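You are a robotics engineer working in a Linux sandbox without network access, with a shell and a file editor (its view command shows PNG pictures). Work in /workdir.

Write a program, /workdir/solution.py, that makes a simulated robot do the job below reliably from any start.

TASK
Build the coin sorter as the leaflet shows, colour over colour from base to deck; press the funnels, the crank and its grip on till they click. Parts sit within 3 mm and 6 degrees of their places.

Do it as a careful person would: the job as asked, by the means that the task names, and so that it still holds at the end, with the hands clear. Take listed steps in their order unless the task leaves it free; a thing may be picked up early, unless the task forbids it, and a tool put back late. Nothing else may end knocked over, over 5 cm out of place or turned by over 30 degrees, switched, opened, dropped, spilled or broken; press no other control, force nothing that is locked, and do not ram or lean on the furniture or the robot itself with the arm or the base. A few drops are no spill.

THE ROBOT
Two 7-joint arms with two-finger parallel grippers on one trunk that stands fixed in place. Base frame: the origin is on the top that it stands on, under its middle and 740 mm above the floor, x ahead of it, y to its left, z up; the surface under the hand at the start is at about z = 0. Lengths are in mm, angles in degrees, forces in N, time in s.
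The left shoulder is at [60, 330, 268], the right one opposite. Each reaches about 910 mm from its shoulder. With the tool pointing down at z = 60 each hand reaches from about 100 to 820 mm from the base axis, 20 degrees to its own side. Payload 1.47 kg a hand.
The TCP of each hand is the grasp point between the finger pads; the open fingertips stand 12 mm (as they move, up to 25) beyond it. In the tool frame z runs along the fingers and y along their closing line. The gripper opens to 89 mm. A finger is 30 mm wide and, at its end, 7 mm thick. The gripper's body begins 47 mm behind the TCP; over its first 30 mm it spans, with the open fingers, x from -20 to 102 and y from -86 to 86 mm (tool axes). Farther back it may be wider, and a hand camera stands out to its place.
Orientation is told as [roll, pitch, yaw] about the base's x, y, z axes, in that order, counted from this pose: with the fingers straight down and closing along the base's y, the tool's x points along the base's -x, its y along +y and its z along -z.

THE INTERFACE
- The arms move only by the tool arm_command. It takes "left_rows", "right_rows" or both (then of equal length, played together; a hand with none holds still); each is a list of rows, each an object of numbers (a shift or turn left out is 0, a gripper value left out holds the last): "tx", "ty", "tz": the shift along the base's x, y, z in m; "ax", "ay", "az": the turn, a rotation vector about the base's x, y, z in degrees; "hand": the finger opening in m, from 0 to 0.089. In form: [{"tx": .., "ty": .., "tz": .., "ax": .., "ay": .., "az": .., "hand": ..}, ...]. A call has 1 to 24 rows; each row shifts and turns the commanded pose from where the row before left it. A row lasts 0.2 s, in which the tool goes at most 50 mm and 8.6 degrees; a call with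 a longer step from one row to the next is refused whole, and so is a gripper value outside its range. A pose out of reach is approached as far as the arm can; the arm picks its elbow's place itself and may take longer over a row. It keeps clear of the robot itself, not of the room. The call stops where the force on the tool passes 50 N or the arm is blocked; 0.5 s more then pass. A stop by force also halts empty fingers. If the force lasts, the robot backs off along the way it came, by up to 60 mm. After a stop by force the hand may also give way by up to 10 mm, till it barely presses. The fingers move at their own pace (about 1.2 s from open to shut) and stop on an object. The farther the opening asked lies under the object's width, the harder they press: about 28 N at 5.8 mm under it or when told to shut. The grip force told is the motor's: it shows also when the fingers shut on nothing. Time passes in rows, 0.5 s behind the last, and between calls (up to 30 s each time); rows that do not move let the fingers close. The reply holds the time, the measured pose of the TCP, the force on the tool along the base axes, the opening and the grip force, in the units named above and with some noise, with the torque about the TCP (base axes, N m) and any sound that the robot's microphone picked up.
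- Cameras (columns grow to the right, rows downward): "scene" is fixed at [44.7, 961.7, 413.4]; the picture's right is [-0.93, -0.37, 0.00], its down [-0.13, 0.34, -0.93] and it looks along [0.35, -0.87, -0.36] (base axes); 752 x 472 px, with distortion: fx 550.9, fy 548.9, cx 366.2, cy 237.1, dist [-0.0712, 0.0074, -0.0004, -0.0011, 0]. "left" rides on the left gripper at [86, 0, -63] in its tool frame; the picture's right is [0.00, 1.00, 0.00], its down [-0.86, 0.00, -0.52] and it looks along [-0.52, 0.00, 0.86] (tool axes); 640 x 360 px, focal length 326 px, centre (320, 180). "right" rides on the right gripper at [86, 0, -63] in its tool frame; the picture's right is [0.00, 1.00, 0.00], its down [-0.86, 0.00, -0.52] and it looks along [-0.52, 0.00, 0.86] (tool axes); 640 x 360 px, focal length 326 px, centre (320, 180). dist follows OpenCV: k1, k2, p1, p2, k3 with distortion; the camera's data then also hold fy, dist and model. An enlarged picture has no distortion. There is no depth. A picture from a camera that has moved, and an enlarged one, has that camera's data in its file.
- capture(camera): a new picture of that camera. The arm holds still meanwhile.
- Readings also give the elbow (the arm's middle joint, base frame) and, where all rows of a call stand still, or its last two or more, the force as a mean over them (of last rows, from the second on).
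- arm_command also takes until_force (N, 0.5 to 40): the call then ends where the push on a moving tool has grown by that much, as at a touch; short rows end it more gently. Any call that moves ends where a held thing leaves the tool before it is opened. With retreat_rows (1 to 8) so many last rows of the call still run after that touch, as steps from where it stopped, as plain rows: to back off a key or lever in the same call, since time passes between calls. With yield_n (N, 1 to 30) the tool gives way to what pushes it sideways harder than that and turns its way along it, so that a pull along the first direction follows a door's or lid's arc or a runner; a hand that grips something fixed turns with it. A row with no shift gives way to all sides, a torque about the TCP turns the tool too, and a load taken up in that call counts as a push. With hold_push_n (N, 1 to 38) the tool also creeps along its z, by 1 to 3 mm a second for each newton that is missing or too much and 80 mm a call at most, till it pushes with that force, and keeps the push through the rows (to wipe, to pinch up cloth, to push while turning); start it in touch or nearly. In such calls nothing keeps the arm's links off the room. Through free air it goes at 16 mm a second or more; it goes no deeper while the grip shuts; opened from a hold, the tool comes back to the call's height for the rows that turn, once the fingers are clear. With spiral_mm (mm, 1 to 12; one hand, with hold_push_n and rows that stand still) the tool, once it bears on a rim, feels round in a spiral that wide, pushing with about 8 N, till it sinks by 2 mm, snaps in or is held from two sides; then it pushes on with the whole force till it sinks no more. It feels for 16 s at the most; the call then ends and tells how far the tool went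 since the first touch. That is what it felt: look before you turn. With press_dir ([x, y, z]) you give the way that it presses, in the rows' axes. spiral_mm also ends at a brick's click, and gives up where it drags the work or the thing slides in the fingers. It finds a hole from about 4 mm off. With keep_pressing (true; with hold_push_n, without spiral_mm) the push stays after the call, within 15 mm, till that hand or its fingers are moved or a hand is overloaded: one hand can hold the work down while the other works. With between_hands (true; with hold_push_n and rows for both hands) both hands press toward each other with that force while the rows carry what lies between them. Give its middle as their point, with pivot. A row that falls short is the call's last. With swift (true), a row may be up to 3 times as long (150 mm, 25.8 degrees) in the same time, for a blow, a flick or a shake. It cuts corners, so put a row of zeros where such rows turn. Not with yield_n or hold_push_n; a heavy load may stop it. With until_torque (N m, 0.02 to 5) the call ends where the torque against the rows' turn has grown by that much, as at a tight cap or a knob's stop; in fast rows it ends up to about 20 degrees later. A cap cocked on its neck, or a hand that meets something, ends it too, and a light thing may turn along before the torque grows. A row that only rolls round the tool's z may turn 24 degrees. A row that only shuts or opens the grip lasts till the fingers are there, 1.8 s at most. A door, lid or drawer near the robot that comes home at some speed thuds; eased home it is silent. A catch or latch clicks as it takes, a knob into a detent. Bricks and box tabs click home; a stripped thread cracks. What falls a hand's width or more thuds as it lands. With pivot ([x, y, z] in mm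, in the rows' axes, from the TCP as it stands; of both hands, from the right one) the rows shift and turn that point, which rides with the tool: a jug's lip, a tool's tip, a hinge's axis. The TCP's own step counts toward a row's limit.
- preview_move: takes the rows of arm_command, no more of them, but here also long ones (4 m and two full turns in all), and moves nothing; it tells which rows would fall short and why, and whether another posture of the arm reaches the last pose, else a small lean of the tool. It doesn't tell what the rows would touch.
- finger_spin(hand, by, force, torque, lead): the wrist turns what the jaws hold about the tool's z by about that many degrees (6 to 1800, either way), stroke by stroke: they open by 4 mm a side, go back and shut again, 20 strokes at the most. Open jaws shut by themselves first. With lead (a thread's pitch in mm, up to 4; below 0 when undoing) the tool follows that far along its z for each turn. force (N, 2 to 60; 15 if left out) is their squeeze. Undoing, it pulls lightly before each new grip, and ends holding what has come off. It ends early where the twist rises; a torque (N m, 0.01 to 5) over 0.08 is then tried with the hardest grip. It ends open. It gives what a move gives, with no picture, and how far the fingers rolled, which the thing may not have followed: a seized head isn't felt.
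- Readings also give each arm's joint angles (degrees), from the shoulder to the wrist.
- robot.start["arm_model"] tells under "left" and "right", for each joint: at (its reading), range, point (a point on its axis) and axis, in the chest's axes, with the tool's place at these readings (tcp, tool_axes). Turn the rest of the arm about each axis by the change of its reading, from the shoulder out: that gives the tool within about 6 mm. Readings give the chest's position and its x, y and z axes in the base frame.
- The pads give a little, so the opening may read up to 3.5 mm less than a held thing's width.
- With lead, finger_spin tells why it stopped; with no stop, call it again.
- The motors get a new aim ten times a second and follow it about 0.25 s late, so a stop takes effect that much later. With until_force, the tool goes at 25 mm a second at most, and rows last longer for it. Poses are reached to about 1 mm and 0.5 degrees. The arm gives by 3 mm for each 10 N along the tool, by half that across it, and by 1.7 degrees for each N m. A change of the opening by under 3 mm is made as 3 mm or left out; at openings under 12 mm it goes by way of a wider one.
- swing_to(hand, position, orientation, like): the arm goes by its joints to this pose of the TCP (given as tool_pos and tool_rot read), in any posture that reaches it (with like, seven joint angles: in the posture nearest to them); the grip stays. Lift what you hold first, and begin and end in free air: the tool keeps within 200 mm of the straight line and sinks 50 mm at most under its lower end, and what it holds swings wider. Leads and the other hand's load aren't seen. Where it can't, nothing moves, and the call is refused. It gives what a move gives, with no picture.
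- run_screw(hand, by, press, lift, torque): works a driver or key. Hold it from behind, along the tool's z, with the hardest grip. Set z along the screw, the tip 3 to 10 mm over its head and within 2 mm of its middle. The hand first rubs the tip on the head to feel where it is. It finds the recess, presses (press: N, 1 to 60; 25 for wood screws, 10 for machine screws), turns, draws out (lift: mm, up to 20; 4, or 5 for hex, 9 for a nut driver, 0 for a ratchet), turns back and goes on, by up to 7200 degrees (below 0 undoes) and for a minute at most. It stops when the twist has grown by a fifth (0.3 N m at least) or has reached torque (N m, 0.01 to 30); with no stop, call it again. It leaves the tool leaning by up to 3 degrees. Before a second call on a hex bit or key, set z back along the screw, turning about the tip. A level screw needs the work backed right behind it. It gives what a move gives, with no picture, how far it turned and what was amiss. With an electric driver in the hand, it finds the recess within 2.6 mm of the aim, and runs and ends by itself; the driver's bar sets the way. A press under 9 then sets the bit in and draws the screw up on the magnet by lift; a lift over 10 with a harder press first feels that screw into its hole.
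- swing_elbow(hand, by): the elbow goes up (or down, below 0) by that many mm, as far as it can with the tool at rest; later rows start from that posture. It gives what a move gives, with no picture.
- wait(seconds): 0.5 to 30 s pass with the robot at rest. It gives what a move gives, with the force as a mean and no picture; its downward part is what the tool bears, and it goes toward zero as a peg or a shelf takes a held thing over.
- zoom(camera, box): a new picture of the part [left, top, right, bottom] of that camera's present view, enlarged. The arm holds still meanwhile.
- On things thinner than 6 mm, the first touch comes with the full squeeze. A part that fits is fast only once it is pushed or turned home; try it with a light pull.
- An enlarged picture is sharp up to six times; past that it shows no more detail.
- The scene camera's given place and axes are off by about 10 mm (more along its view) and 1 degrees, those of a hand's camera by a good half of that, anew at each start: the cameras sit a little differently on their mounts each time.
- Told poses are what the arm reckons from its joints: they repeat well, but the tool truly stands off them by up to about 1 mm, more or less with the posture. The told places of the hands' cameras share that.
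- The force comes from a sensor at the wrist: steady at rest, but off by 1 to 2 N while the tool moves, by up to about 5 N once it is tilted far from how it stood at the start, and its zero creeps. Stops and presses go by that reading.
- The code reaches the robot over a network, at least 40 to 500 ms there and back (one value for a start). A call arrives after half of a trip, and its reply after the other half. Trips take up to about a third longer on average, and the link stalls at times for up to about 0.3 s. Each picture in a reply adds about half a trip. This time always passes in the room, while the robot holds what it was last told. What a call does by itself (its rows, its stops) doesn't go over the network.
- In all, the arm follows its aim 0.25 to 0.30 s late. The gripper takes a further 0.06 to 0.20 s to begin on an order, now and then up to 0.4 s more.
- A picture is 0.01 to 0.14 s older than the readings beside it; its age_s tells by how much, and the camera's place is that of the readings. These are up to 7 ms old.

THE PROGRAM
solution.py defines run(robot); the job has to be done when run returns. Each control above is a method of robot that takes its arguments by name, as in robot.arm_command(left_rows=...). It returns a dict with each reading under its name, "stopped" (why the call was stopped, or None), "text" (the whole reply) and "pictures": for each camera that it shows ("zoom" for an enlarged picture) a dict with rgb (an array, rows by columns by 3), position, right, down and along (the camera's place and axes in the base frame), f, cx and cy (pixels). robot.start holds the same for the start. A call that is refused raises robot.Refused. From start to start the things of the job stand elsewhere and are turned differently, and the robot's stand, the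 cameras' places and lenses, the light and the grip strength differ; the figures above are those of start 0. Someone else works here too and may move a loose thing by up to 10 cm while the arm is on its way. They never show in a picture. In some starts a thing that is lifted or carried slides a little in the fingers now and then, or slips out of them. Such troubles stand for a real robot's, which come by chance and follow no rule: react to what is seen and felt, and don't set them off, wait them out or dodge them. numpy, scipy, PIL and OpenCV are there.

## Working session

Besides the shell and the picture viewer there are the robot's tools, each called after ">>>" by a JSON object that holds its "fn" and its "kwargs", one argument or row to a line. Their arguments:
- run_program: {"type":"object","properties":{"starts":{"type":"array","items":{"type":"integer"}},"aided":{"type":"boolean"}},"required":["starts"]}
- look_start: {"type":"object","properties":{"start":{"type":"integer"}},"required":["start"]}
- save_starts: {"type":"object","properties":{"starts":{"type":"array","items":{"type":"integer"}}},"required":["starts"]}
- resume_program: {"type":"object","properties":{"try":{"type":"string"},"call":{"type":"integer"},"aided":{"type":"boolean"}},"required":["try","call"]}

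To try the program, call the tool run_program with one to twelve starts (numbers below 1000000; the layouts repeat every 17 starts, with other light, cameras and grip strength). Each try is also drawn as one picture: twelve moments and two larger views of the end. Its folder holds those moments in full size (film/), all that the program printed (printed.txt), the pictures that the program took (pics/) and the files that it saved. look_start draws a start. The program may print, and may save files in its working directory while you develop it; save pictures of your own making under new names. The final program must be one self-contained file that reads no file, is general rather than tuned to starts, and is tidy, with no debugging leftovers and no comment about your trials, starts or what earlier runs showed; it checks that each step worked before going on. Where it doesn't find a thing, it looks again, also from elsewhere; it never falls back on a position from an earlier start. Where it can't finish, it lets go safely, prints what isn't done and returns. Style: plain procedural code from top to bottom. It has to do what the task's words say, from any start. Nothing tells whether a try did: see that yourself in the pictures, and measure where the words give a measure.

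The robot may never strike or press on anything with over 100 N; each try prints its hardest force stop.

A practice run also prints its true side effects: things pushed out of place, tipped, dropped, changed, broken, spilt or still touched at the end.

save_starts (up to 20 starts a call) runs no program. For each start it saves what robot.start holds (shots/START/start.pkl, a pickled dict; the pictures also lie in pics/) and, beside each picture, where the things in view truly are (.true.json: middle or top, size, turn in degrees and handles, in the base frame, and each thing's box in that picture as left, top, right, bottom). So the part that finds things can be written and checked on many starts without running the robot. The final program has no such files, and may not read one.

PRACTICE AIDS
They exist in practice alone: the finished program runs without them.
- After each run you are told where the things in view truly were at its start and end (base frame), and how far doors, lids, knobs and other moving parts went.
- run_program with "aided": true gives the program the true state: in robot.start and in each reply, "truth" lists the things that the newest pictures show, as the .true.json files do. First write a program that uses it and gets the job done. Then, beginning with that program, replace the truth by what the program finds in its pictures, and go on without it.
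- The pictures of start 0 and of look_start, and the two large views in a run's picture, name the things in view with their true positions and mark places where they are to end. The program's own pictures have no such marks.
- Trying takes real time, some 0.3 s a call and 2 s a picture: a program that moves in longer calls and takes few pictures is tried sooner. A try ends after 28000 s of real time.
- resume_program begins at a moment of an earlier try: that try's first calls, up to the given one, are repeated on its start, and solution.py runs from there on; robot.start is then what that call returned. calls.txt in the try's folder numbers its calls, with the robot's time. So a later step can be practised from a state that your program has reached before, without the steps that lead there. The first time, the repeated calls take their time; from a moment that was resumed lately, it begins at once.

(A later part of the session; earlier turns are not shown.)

```bash
cd /workdir/dev; cat src/a_*.py src/b_*.py
```

```text
"""Build the coin sorter from its kit, in the order that the leaflet shows.

Lengths are in mm, angles in degrees, forces in N. A pose is a 4 x 4 matrix.
"""
from operator import itemgetter

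import cv2
import numpy as np
from scipy.optimize import least_squares
from scipy.spatial.transform import Rotation


class Record:
    """A bundle of named values."""

    def __init__(self, **values):
        vars(self).update(values)


class Setback(Exception):
    """A step did not work out; the text says why."""


# ---------------------------------------------------------------- poses

UP = np.array([0.0, 0.0, 1.0])
LEVEL = np.eye(4)


def turn(axis, angle):
    """Poses turned about x, y or z (axis 0, 1 or 2) by one angle or by an array of them."""
    angle = np.radians(np.asarray(angle, float))
    i, j = (axis + 1) % 3, (axis + 2) % 3
    pose = np.tile(np.eye(4), angle.shape + (1, 1))
    pose[..., i, i] = pose[..., j, j] = np.cos(angle)
    pose[..., j, i] = np.sin(angle)
    pose[..., i, j] = -np.sin(angle)
    return pose


def shift(x=0.0, y=0.0, z=0.0):
    pose = np.eye(4)
    pose[:3, 3] = x, y, z
    return pose


def varied(pose, change, pivot=(0, 0, 0)):
    """The pose shifted by change[:3] and turned by change[3:] about a point of its own."""
    centre = place(pose, np.asarray(pivot, float))
    spin = np.eye(4)
    spin[:3, :3] = Rotation.from_rotvec(change[3:], degrees=True).as_matrix()
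    return shift(*(centre + change[:3])) @ spin @ shift(*-centre) @ pose


def place(pose, points):
    """Points of a pose's own frame in the outer frame; a stack of poses gives a stack of them."""
    origin = pose[..., :3, 3] if pose.ndim == 2 else pose[..., None, :3, 3]
    return points @ np.swapaxes(pose[..., :3, :3], -1, -2) + origin


def norm(vectors):
    return np.sqrt((np.asarray(vectors) ** 2).sum(-1))


def unit(vectors):
    return vectors / np.maximum(norm(vectors), 1e-9)[..., None]


def angle_between(a, b):
    return np.degrees(np.arccos(np.clip((a * b).sum(-1), -1, 1)))


def yaw_of(pose):
    return np.degrees(np.arctan2(pose[1, 0], pose[0, 0]))


def around(radius, angles):
    angles = np.radians(np.asarray(angles, float))
    return np.stack([radius * np.cos(angles), radius * np.sin(angles)], -1)


inverse = np.linalg.inv
first = itemgetter(0)
FINGERS_DOWN = turn(1, 180)


# ---------------------------------------------------------------- solids and the kit

def lathe(profile, at=(0, 0)):
    """A solid made by turning a closed (radius, height) outline about an upright axis."""
    profile = np.array(profile, float)
    low = np.r_[np.subtract(at, profile[:, 0].max()), profile[:, 1].min()]
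    high = np.r_[np.add(at, profile[:, 0].max()), profile[:, 1].max()]
    return Record(outline=profile, axis=np.array(at, float), low=low, high=high)


def slab(outline, bottom, top):
    """A solid made by raising a closed (x, y) outline."""
    outline = np.array(outline, float)
    return Record(outline=outline, axis=None, low=np.r_[outline.min(0), bottom], high=np.r_[outline.max(0), top])


def block(x0, x1, y0, y1, bottom, top):
    return slab([(x0, y0), (x1, y0), (x1, y1), (x0, y1)], bottom, top)


def thing(name, solids, pose=None, **more):
    low = np.min([s.low for s in solids], 0)
    high = np.max([s.high for s in solids], 0)
    return Record(name=name, solids=solids, pose=pose, low=low, high=high, middle=(low + high) / 2,
                  missing=pose is None, **more)


def outline_distance(outline, points, closed_on_axis):
    """Signed distance of plane points from a closed outline."""
    x, y = points[:, 0], points[:, 1]
    nearest = np.full(len(points), np.inf)
    inside = np.zeros(len(points), bool)
    for (ax, ay), (bx, by) in zip(outline, np.roll(outline, -1, 0)):
        if closed_on_axis and ax == bx == 0:
            continue
        dx, dy = bx - ax, by - ay
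        t = np.clip(((x - ax) * dx + (y - ay) * dy) / (dx * dx + dy * dy), 0, 1)
        nearest = np.minimum(nearest, (x - ax - t * dx) ** 2 + (y - ay - t * dy) ** 2)
        if dy:
            inside ^= ((ay > y) != (by > y)) & (x < ax + (y - ay) * dx / dy)
    return np.sqrt(nearest) * np.where(inside, -1, 1)


def distance(things, points, limit):
    """Signed distance of points from the nearest of the things, told up to the limit (one for each point)."""
    flat = points.reshape(-1, 3)
    best = np.broadcast_to(limit, points.shape[:-1]).astype(float).ravel()
    if not len(flat):
        return best.reshape(points.shape[:-1])
    low, high = flat.min(0) - best.max(), flat.max(0) + best.max()
    for item in things:
        centre = place(item.pose, item.middle)
        half = np.abs(item.pose[:3, :3]) @ (item.high - item.middle)
        if (centre + half < low).any() or (centre - half > high).any():
            continue
        own = (flat - item.pose[:3, 3]) @ item.pose[:3, :3]
        for solid in item.solids:
            gap = np.maximum(solid.low - own, own - solid.high)
            near = np.flatnonzero(np.maximum(np.maximum(gap[:, 0], gap[:, 1]), gap[:, 2]) < best)
            if not len(near):
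                continue
            if solid.axis is None:
                side, cap = outline_distance(solid.outline, own[near, :2], False), gap[near, 2]
                found = np.hypot(np.maximum(side, 0), np.maximum(cap, 0)) + np.minimum(np.maximum(side, cap), 0)
            else:
                found = outline_distance(solid.outline, np.c_[norm(own[near, :2] - solid.axis), own[near, 2]], True)
            best[near] = np.minimum(best[near], found)
    return best.reshape(points.shape[:-1])


def surface(solids, spacing):
    """Points spread over the faces of the solids."""
    points = []
    for solid in solids:
        for a, b in zip(solid.outline, np.roll(solid.outline, -1, 0)):
            for u, v in np.linspace(a, b, int(norm(b - a) / spacing) + 1, endpoint=False):
                if solid.axis is None:
                    points += [(u, v, solid.low[2]), (u, v, solid.high[2])]
                else:
                    count = 4 * int(np.pi * u / spacing / 2 + 1) if u else 1
                    points += [(*xy, v) for xy in solid.axis + around(u, np.arange(count) * 360 / count)]
    return np.array(points)


# The sorter's frame: x to its right and y to its back, as the leaflet's view from above has them.
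SOCKETS = {'green': (-30, -30), 'red': (30, -30), 'blue': (30, 30), 'orange': (-30, 30)}
TUBE_RADIUS = {'green': 12.45, 'red': 13.03, 'blue': 14.1, 'orange': 15.63}
CORNERS = [(-73, -73), (73, -73), (73, 73), (-73, 73)]
TRAY_TOP = 8.0
CRANK_ARM = 44.0


def part(kind, colour, solids, rests, marks=(), paint=None, period=0, two_ended=False):
    """A part of the kit, with its origin under its axis.

    rests are the turns with which it may lie about, the likeliest first; marks are circles
    (x, y, z, radius) that show on it; paint holds points of it by their colour; period is the turn about
    its axis after which it looks the same (0 where it is round).
    """
    name = f'{colour} {kind}' if kind in ('tube', 'funnel') else kind
    skin = surface(solids, 9.0)
    paint = paint or {colour: skin[np.random.default_rng(0).permutation(len(skin))[:24]]}
    return thing(name, solids, kind=kind, colour=colour, rests=rests, marks=marks, paint=paint, period=period,
                 two_ended=two_ended, skin=skin, ruled_out=[], origin=None)


def end_over_end(item):
    return shift(z=item.high[2]) @ turn(0, 180)


def same_poses(item, pose):
    """The poses in which a part, turned about its axis, is just as in this one."""
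    return pose @ turn(2, np.arange(0, 360, item.period or 15))


def aligned(item, pose, reference):
    """Of the poses in which a part is just as in this one, the one that is nearest to the reference."""
    if item.two_ended and pose[:3, 2] @ reference[:3, 2] < 0:
        pose = pose @ end_over_end(item)
    relative = inverse(pose) @ reference
    spin = np.degrees(np.arctan2(relative[1, 0] - relative[0, 1], relative[0, 0] + relative[1, 1]))
    return pose @ turn(2, item.period * round(spin / item.period) if item.period else spin)


def pose_error(item, pose, goal):
    """How far a part is from a goal, in mm and in degrees."""
    relative = inverse(goal) @ aligned(item, pose, goal)
    return (norm(place(relative, item.middle) - item.middle),
            np.degrees(Rotation.from_matrix(relative[:3, :3]).magnitude()))


def posed(item, pose):
    return Record(**{**vars(item), 'pose': pose})


def middle_of(item):
    return place(item.pose, item.middle)


def underside(item, pose):
    return place(pose, item.skin)[:, 2].min()


def grounded(item, pose):
    """The pose shifted so that the part lies on the bench with its middle over the origin."""
    return shift(*-place(pose, item.middle)[:2], -underside(item, pose)) @ pose


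def painted_rings(radius, height):
    return {colour: np.c_[xy + around(radius, np.arange(0, 360, 45)), np.full(8, height)]
            for colour, xy in SOCKETS.items()}


def make_leaflet():
    sheet = block(-210, 210, -3, 0, 0, 297)
    paper = {'cream': np.array([(x, 0, 4) for x in range(-200, 201, 20)], float)}
    return part('leaflet', 'cream', [sheet], turn(0, [28]), paint=paper, period=360)


def make_kit():
    """All parts, in the order of the leaflet."""
    rings = [(x, y, 21, r) for c, (x, y) in SOCKETS.items() for r in (25, TUBE_RADIUS[c] + 1.5)]
    kit = [part('base', 'dark', [block(-92, 92, -92, 92, 0, 21)], [LEVEL],
                rings + [(x, y, 21, 6.3) for x, y in CORNERS], painted_rings(21, 21), period=360)]
    for colour, r in TUBE_RADIUS.items():
        profile = [(0, 0), (r - 1, 0), (r, 1), (r, 63.2), (r - 0.6, 64), (r - 3.1, 64), (r - 3.1, 3), (0, 3)]
        kit.append(part('tube', colour, [lathe(profile)], turn(0, [0, 90])))
    for colour, r in TUBE_RADIUS.items():
        profile = [(r + 1.2, 0), (r + 3.2, 0), (r + 3.2, 9), (22, 18), (22, 26), (19.4, 26), (r - 3.3, 9),
                   (r + 0.3, 8)]
        kit.append(part('funnel', colour, [lathe(profile)], turn(0, [0, 16, 180, 75])))
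    for _ in CORNERS:
        profile = [(0, 0), (4, 0), (5, 1), (5, 12), (9, 12), (9, 98), (5, 98), (5, 109), (4, 110), (0, 110)]
        kit.append(part('pillar', 'steel', [lathe(profile)], turn(0, [0, 90]), two_ended=True))
    lip = lathe([(64.5, 6), (66.5, 6), (66.5, 12), (64.5, 12)])
    post = lathe([(0, 6), (6, 6), (6, 32.4), (4.4, 34), (0, 34)])
    marks = [(x, y, 6, 17) for x, y in SOCKETS.values()] + [(x, y, 5.3, 5.5) for x, y in CORNERS]
    kit.append(part('deck', 'cream', [block(-85, 85, -85, 85, 0, 6), lip, post], [LEVEL], marks,
                    painted_rings(15.5, 6), period=360))
    profile = [(59.7, 0), (62.2, 0), (63, 0.8), (63, 35.2), (62.2, 36), (59.7, 36)]
    kit.append(part('hopper ring', 'dark', [lathe(profile)], [LEVEL], two_ended=True))
    blade = [(57, -25.3), (57, -12.6), (57, 0), (57, 12.6), (57, 25.3), (29, 20), (29, 36.7), (29, 53.3), (29, 70)]
    star = [around(r, a + quarter) for quarter in (0, 90, 180, 270) for r, a in blade]
    hub = lathe([(0, 4), (13, 4), (13, 44), (5, 44), (5, 54), (4, 55), (0, 55)])
    kit.append(part('star wheel', 'yellow', [slab(star, 0, 4), hub], [LEVEL], period=90))
    pin = lathe([(0, 12), (4, 12), (4, 21), (3.2, 22), (0, 22)], at=(CRANK_ARM, 0))
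    kit.append(part('crank', 'dark', [block(-11, 55, -11, 11, 0, 12), pin],
                    [*turn(0, [0, 90, -90]), turn(1, 191)], [(0, 0, 12, 6.4), (0, 0, 0, 6.4)], period=360))
    profile = [(5.4, 0), (10.5, 0), (10.5, 25), (6.9, 29.2), (0, 29.2), (0, 11), (4.2, 11), (4.2, 1.2)]
    kit.append(part('grip', 'cream', [lathe(profile)], turn(0, [90, 0, 180])))
    return kit


def make_steps(kit):
    """The leaflet's steps: which part goes where on which other part, how deep it goes in, and whether it clicks."""
    named = {item.name: item for item in kit}
    base, deck, star, crank = (named[name] for name in ('base', 'deck', 'star wheel', 'crank'))
    pillars = [item for item in kit if item.kind == 'pillar']
    stages = [
        [(named[colour + ' tube'], base, shift(x, y, 9), 12, False) for colour, (x, y) in SOCKETS.items()],
        [(named[colour + ' funnel'], base, shift(x, y, 65), 8, True) for colour, (x, y) in SOCKETS.items()],
        [(pillar, base, shift(x, y, 9), 12, False) for pillar, (x, y) in zip(pillars, CORNERS)],
        [(deck, base, shift(z=107), 12, False)],
        [(named['hopper ring'], deck, shift(z=6), 6, False)],
        [(star, deck, shift(z=6.5), 28, False)],
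        [(crank, star, shift(z=44), 11, True)],
        [(named['grip'], crank, shift(CRANK_ARM, 0, 12), 10, True)],
    ]
    return [Record(stage=number, item=item, anchor=anchor, offset=offset, depth=depth, clicks=clicks, clicked=False,
                   tries=0) for number, stage in enumerate(stages) for item, anchor, offset, depth, clicks in stage]


def goal_of(step):
    return step.anchor.pose @ step.offset
# ---------------------------------------------------------------- the arms

HANDS = ('right', 'left')
UPPER_ARM, FOREARM, WRIST = np.array([(52.5, 0, 293), (-77.5, 0, 342.5), (-76, 0, 247)])
# Balls (link, x, y, z, radius) that cover the right arm; the left one is its mirror image.
LINK_BALLS = np.array([
    (0, 0, 0, -70, 50), (0, 0, 0, 0, 54), (1, 0, 45, 0, 52), (1, 0, 82, 0, 50), (1, 0, 78, 60, 48),
    (1, 0, 40, 115, 50), (1, 0, 0, 165, 48), (2, -52, 0, -80, 48), (2, -25, 0, -35, 50), (2, 0, 5, 0, 50),
    (3, 0, -35, 0, 50), (3, 0, -76, 0, 48), (3, -45, -62, 35, 48), (3, -72, -25, 85, 48), (3, -77, 0, 135, 46),
    (3, -77, 0, 185, 44), (4, 0, -10, -115, 42), (4, 0, -52, -70, 32), (4, 0, -72, -30, 30), (4, 0, -62, 0, 38),
    (5, 0, -10, 0, 44), (5, 0, 28, 0, 44), (5, -76, 0, -10, 46), (5, -76, 0, 35, 44), (5, -76, 0, 75, 42)], float)
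# Balls (x, y, z, radius) in the tool frame: the gripper's body, the box on its back and the camera.
PALM_BALLS = np.array([
    (0, -28, -70, 25), (0, 0, -70, 25), (0, 28, -70, 25), (0, -20, -105, 35), (0, 20, -105, 35),
    (0, -16, -138, 38), (0, 16, -138, 38), (0, -48, -165, 14), (0, 48, -165, 14), (-38, 0, -96, 25),
    (-38, 0, -118, 25), (58, 0, -108, 14), (89, 0, -84, 23)], float)
OPEN = 88.0
ROOMY = 30.0


def fingertip(opening):
    """How far the fingertips stand beyond the TCP; they swing on links."""
    return np.sqrt(55 ** 2 - (opening / 2 - 9) ** 2) - 30


def finger_solids(opening):
    tip, y = fingertip(opening), opening / 2
    pieces = [(15, 0, 7, tip - 10, tip), (15, 0, 14, tip - 34, tip - 10), (12, -1, 19, tip - 52, tip - 34),
              (9, 4, 40, tip - 75, tip - 52)]
    return [block(-half, half, *sorted((side * (y + inner), side * (y + outer))), z0, z1)
            for half, inner, outer, z0, z1 in pieces for side in (-1, 1)]


def gripper_balls(opening):
    """Balls in the tool frame that cover the gripper at this opening; the fingers are set with points."""
    tip, balls = fingertip(opening), []
    for side in (-1, 1):
        for out, back in ((0, 0), (7, 0), (0, 9), (14, 10), (0, 20), (14, 20), (0, 33), (14, 33)):
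            balls += [(x, side * (opening / 2 + out), tip - back, 0) for x in np.linspace(-15, 15, 7)]
        balls += [(0, side * (opening / 2 + out), tip - back, 12) for out, back in ((8, 44), (22, 58), (35, 72))]
    return np.vstack([PALM_BALLS, balls])


def make_room():
    """What stands fixed, apart from the bench: the robot's feet and mast, and the room that the arms must keep to."""
    foot = lathe([(0, 0), (64, 0), (64, 11), (47, 12), (47, 200), (0, 200)])
    leads = block(-95, -40, -25, 25, 0, 70)
    stand = [lathe([(0, 0), (52, 0), (52, 85), (0, 85)]), block(-95, 75, -28, 28, 60, 115)]
    mast = lathe([(0, 0), (28, 0), (28, 1100), (0, 1100)])
    bounds = [block(-900, 1500, -1500, -485, -50, 1500), block(725, 1500, -1500, 1500, -50, 1500)]
    return [thing('foot', [foot, leads], shift(60, -330, 0)), thing('foot', [foot, leads], shift(60, 330, 0)),
            thing('stand', stand, np.eye(4)), thing('mast', [mast], shift(0, 0, 100) @ turn(1, -16)),
            thing('bounds', bounds, np.eye(4))]


def make_arm(start, name):
    model = start['arm_model'][name]
    side = np.sign(model['axis'][0][2])
    return Record(name=name, shoulder=np.add(start['chest position'], model['point'][1]),
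                  signs=np.array([side, 1, side, 1, side, 1, side]), limits=np.array(model['range']),
                  balls=LINK_BALLS * [1, 1, side, 1, 1], mount=np.eye(4), gains=np.ones(3),
                  rest=np.array(start[name + '_joint angles'], float), resting=True, aim=None,
                  load=None, grasp=None, width=0.0)


def link_poses(arm, joints):
    """The poses of the six links and of the tool, for one posture or a stack of them."""
    angles = np.asarray(joints, float) * arm.signs
    offsets = {0: arm.shoulder, 3: UPPER_ARM, 4: FOREARM, 6: WRIST}
    poses, pose = [], np.eye(4)
    for i in range(7):
        pose = pose @ shift(*offsets.get(i, (0, 0, 0))) @ turn(1 if i % 2 else 2, angles[..., i])
        poses.append(pose)
    poses[2] = poses[2] @ shift(*UPPER_ARM)
    poses[6] = poses[6] @ turn(2, 180)
    return poses


def postures(arm, tool, margin=7.0):
    """All postures that give this pose of the tool, found by going through the last joint's range."""
    def bearing(v, i, j):
        return np.degrees(np.arctan2(v[..., i], v[..., j]))

    last = np.arange(-174.0, 175.0, 3.0)
    wrist = tool @ turn(2, 180 - last) @ shift(*-WRIST)
    reach = wrist[:, :3, 3] - arm.shoulder
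    upper, fore = norm(UPPER_ARM), norm(FOREARM)
    found = []
    with np.errstate(invalid='ignore'):
        bend = np.degrees(np.arccos((norm(reach) ** 2 - upper ** 2 - fore ** 2) / (2 * upper * fore)))
        elbow = bend + bearing(UPPER_ARM, 0, 2) - bearing(FOREARM, 0, 2)
        in_forearm = turn(1, -elbow)[:, :3, :3] @ UPPER_ARM + FOREARM
        in_wrist = np.einsum('nij,ni->nj', wrist[:, :3, :3], reach)
        spread = np.degrees(np.arccos(in_forearm[:, 2] / np.hypot(in_wrist[:, 0], in_wrist[:, 2])))
        for pitch in (spread - bearing(in_wrist, 0, 2), -spread - bearing(in_wrist, 0, 2)):
            pitched = np.einsum('nij,nj->ni', turn(1, pitch)[:, :3, :3], in_wrist)
            roll = bearing(in_forearm, 1, 0) - bearing(pitched, 1, 0)
            rest = wrist @ turn(1, -pitch) @ turn(2, -roll) @ turn(1, -elbow)
            for k in (1, -1):
                swivel = bearing(k * rest[:, :, 2], 1, 0)
                third = np.degrees(np.arctan2(k * rest[:, 2, 1], -k * rest[:, 2, 0]))
                found.append(np.c_[swivel, k * np.degrees(np.arccos(rest[:, 2, 2])), third, elbow, roll, pitch, last])
    joints = (np.concatenate(found) * arm.signs + 180) % 360 - 180
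    return joints[((joints > arm.limits[:, 0] + margin) & (joints < arm.limits[:, 1] - margin)).all(1)]


def arm_balls(arm, joints):
    """Centres (posture, ball, xyz) and radii of the balls of the links and the palm, and the tool's poses."""
    poses = link_poses(arm, np.atleast_2d(joints))
    centres = [place(poses[i], arm.balls[arm.balls[:, 0] == i, 1:4]) for i in range(6)]
    centres.append(place(poses[6], PALM_BALLS[:, :3]))
    return np.concatenate(centres, 1), np.r_[arm.balls[:, 4], PALM_BALLS[:, 3]], poses[6]


def obstacles(job, without=()):
    """Everything whose place is known, except what the hands carry."""
    skip = [*without, *(arm.load for arm in job.arms.values())]
    return [item for item in job.room + job.kit if not item.missing and item not in skip]


def seen_things(job, item=None):
    """What may hide a part or take up its place."""
    return [other for other in obstacles(job, [item]) if other.name not in ('bounds', 'unknown', 'holder')]


def room_for(things, centres, radii, limit=ROOMY):
    """The least gap between each set of balls and the things or the bench."""
    gaps = np.minimum(distance(things, centres, radii + limit), centres[..., 2]) - radii
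    return gaps.min(-1)


def arm_room(job, arm, joints):
    """For each posture, the least gap around the arm's links: to the room, the other arm at rest and itself."""
    centres, radii, _ = arm_balls(arm, joints)
    link = np.r_[arm.balls[:, 0], np.full(len(PALM_BALLS), 6)]
    moving = (link >= 2) & (link <= 5)
    gap = room_for(obstacles(job), centres[:, moving], radii[moving])
    other = other_arm(job, arm)
    others, other_radii, tool = arm_balls(other, other.rest)
    others = np.concatenate([others, place(tool, np.array([(0, -30, -10), (0, 30, -10)]))], 1)
    other_radii = np.r_[other_radii, 40, 40]
    pairs = [(link >= 2, others, other_radii + 15), (link >= 4, centres[:, link <= 2], radii[link <= 2]),
             (link == 6, centres[:, (link == 3) | (link == 4)], radii[(link == 3) | (link == 4)] - 10)]
    for own, fixed, fixed_radii in pairs:
        apart = norm(centres[:, own, None] - fixed[:, None]) - radii[own, None] - fixed_radii
        gap = np.minimum(gap, apart.min((1, 2)))
    return gap


def hand_balls(job, arm):
    """The gripper as it is now, with what it carries."""
    balls = gripper_balls(opening_of(job, arm))
    if arm.load is None:
        return balls
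    skin = place(arm.grasp, arm.load.skin)
    return np.vstack([balls, np.c_[skin, np.zeros(len(skin))]])


def posture_cost(job, arm, joints):
    """Low for an upright elbow, a wrist that is not folded back, and joints clear of their ends and near at hand."""
    slack = np.minimum(joints - arm.limits[:, 0], arm.limits[:, 1] - joints)
    elbow_height = link_poses(arm, joints)[2][:, 2, 3]
    travel = np.abs(joints - joints_of(job, arm)) @ [1, 1, 1, 1, 1, 1, 0.25]
    return (np.maximum(25 - slack, 0).sum(1) + np.maximum(520 - elbow_height, 0) / 5 + travel / 12
            + np.maximum(np.abs(joints[:, [0, 2, 4]]) - 90, 0).sum(1) / 3 + np.maximum(15 - joints[:, 5], 0) / 3)


def best_posture(job, arm, tools):
    """The best way to stand at the first of some poses so that the arm can go on through the others.

    Gives (cost, joints), or None.
    """
    starts = postures(arm, tools[0])
    if not len(starts):
        return None
    gap, current, drift = arm_room(job, arm, starts), starts, 0
    for tool in tools[1:]:
        options = postures(arm, tool)
        if not len(options):
            return None
        apart = norm(current[:, None] - options[None])
        current, drift = options[apart.argmin(1)], drift + apart.min(1)
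        gap = np.minimum(gap, arm_room(job, arm, current))
    cost = (posture_cost(job, arm, starts) + posture_cost(job, arm, current)) / 2 + (ROOMY - gap) * 1.5 + drift / 10
    cost[(gap < 6) | (drift > 45 * (len(tools) - 1))] = np.inf
    for refused in job.refused:
        cost[np.abs(starts - refused).max(1) < 12] = np.inf
    best = cost.argmin()
    return (cost[best], starts[best]) if np.isfinite(cost[best]) else None


# ---------------------------------------------------------------- talking to the robot

def order(job, control, **arguments):
    """Call the robot and keep its readings and the sounds that it heard."""
    try:
        reply = getattr(job.robot, control)(**arguments)
    except job.robot.Refused:
        raise Setback(f'the robot refused {control}') from None
    job.readings.update({key: value for key, value in reply.items() if key.startswith(HANDS)})
    job.sounds += ' ' + str(reply.get('heard', ''))
    for arm in job.arms.values():
        if arm.load is not None:
            arm.load.pose = tool_of(job, arm) @ arm.grasp
    return reply


def other_arm(job, arm):
    return next(other for other in job.arms.values() if other is not arm)


def free_arms(job):
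    return [arm for arm in job.arms.values() if arm.load is None]


def joints_of(job, arm):
    return np.array(job.readings[arm.name + '_joint angles'], float)


def opening_of(job, arm):
    return float(job.readings[arm.name + '_grip_width'])


def force_of(job, arm):
    return np.array(job.readings[arm.name + '_contact_force'], float)


def tool_of(job, arm):
    roll, pitch, yaw = job.readings[arm.name + '_tool_rot']
    return shift(*job.readings[arm.name + '_tool_pos']) @ turn(2, yaw) @ turn(1, pitch) @ turn(0, roll) @ FINGERS_DOWN


def rows_between(start, goal, stride):
    step = goal[:3, 3] - start[:3, 3]
    spin = Rotation.from_matrix(goal[:3, :3] @ start[:3, :3].T).as_rotvec(degrees=True)
    count = int(min(24, max(norm(step) / stride, norm(spin) / 4) + 1))
    values = np.r_[step / 1000, spin] / count
    return [dict(zip(('tx', 'ty', 'tz', 'ax', 'ay', 'az'), values.tolist()))] * count


def move(job, arm, goal, stride=20.0, **options):
    """Take the tool straight to a pose. Tells whether it went all the way without being stopped."""
    start = arm.aim
    reply = order(job, 'arm_command', **{arm.name + '_rows': rows_between(start, goal, stride)}, **options)
    tool = tool_of(job, arm)
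    if not reply['stopped'] and 'short' not in reply['text']:
        arm.aim = goal
        return True
    arm.aim = tool
    if arm.load is None and 'left the tool' in reply['text']:
        return move(job, arm, goal, stride, **options)
    if "row's line" in reply['text']:
        line = unit(goal[:3, 3] - start[:3, 3])
        arm.aim = shift(*(line * (line @ (tool - start)[:3, 3]))) @ start
    return False


def must_move(job, arm, goal, **options):
    if not move(job, arm, goal, **options):
        raise Setback(f'the {arm.name} hand was stopped on its way')


def pause(job):
    """Let the arms come to rest, and take fresh readings."""
    order(job, 'wait', seconds=0.5)


def set_fingers(job, arm, opening):
    order(job, 'arm_command', **{arm.name + '_rows': [{'hand': float(np.clip(opening, 0, OPEN)) / 1000}]})


def swing_room(job, arm, balls, postures_on_way):
    tools = link_poses(arm, postures_on_way)[6]
    gaps = room_for(obstacles(job), place(tools, balls[:, :3]), balls[:, 3])
    return np.minimum(gaps, arm_room(job, arm, postures_on_way) + 10), tools


def plan_swings(job, arm, goal):
    """Postures by way of which the arm gets to the goal, in clear swings of its joints; or None."""
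    start, balls = joints_of(job, arm), hand_balls(job, arm)
    end_gaps, end_tools = swing_room(job, arm, balls, np.array([start, goal]))
    margin = min(20.0, end_gaps.min() - 2)
    lean = angle_between(end_tools[:, :3, 2], -UP).max() + 30

    def clear(a, b):
        way = np.linspace(a, b, int(np.abs(b - a).max() / 4) + 3)
        tools = link_poses(arm, way)[6]
        path = tools[:, :3, 3]
        if (norm(path - np.linspace(path[0], path[-1], len(path))).max() > 150
                or path[:, 2].min() < min(path[0, 2], path[-1, 2]) - 35
                or angle_between(tools[:, :3, 2], -UP).max() > lean):
            return False
        return all(swing_room(job, arm, balls, way[k::3])[0].min() >= margin for k in range(3))

    def straightened(path):
        if len(path) == 1:
            return []
        k = next(k for k in range(len(path) - 1, 0, -1) if k == 1 or clear(path[0], path[k]))
        return [path[k]] + straightened(path[k:])

    if clear(start, goal):
        return [goal]
    # Two trees of clear swings, first straight up from either end, then at random, until they meet.
    trees = [[[start]], [[goal]]]
    rises = [(side, height) for height in (50, 100, 170) for side in (0, 1)]
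    for attempt in range(400):
        side = attempt % 2
        if attempt < len(rises):
            options = postures(arm, shift(z=rises[attempt][1]) @ end_tools[side])
            if not len(options):
                continue
            target = options[norm(options - trees[side][0][0]).argmin()]
        else:
            target = start + (goal - start) * job.dice.random() + job.dice.normal(0, 10 + attempt / 8, 7)
            target = np.clip(target, arm.limits[:, 0] + 8, arm.limits[:, 1] - 8)
        branch = min(trees[side], key=lambda path: norm(path[-1] - target))
        target = branch[-1] + (target - branch[-1]) * min(1, 60 / max(norm((target - branch[-1])[:6]), 1))
        if not clear(branch[-1], target):
            continue
        trees[side].append(branch + [target])
        for facing in sorted(trees[1 - side], key=lambda path: norm(path[-1] - target))[:4]:
            if clear(target, facing[-1]):
                path = branch + [target] + facing[::-1]
                return straightened(path[::-1] if side else path)
    return None


def travel(job, arm, goal):
    """Bring the arm to a posture through free air; the other arm goes to its rest first."""
    park(job, other_arm(job, arm))
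    arm.resting = False
    job.refused.append(goal)
    swings = plan_swings(job, arm, goal)
    if swings is None:
        raise Setback(f'the {arm.name} arm has no clear way')
    for joints in swings:
        tool = link_poses(arm, joints)[6]
        angles = Rotation.from_matrix((tool @ FINGERS_DOWN)[:3, :3]).as_euler('xyz', degrees=True)
        reply = order(job, 'swing_to', hand=arm.name, position=tool[:3, 3].tolist(), orientation=angles.tolist(),
                      like=joints.tolist())
        arm.aim = tool_of(job, arm) if reply['stopped'] else tool
        if reply['stopped']:
            raise Setback(f'the {arm.name} arm was stopped on its way')
    job.refused.pop()


def park(job, arm):
    if not arm.resting:
        travel(job, arm, arm.rest)
        arm.resting = True


def choose_rest(job, arm):
    """Give the arm a place to wait in, high up on its own side, and take it there."""
    spot = shift(330, 1.25 * arm.shoulder[1] + 90 * (arm.shoulder[1] < 0), 350)
    options = [best_posture(job, arm, [spot @ turn(2, yaw) @ FINGERS_DOWN]) for yaw in range(0, 360, 30)]
    arm.rest, arm.resting = min(filter(None, options), key=first)[1], False
    park(job, arm)
```

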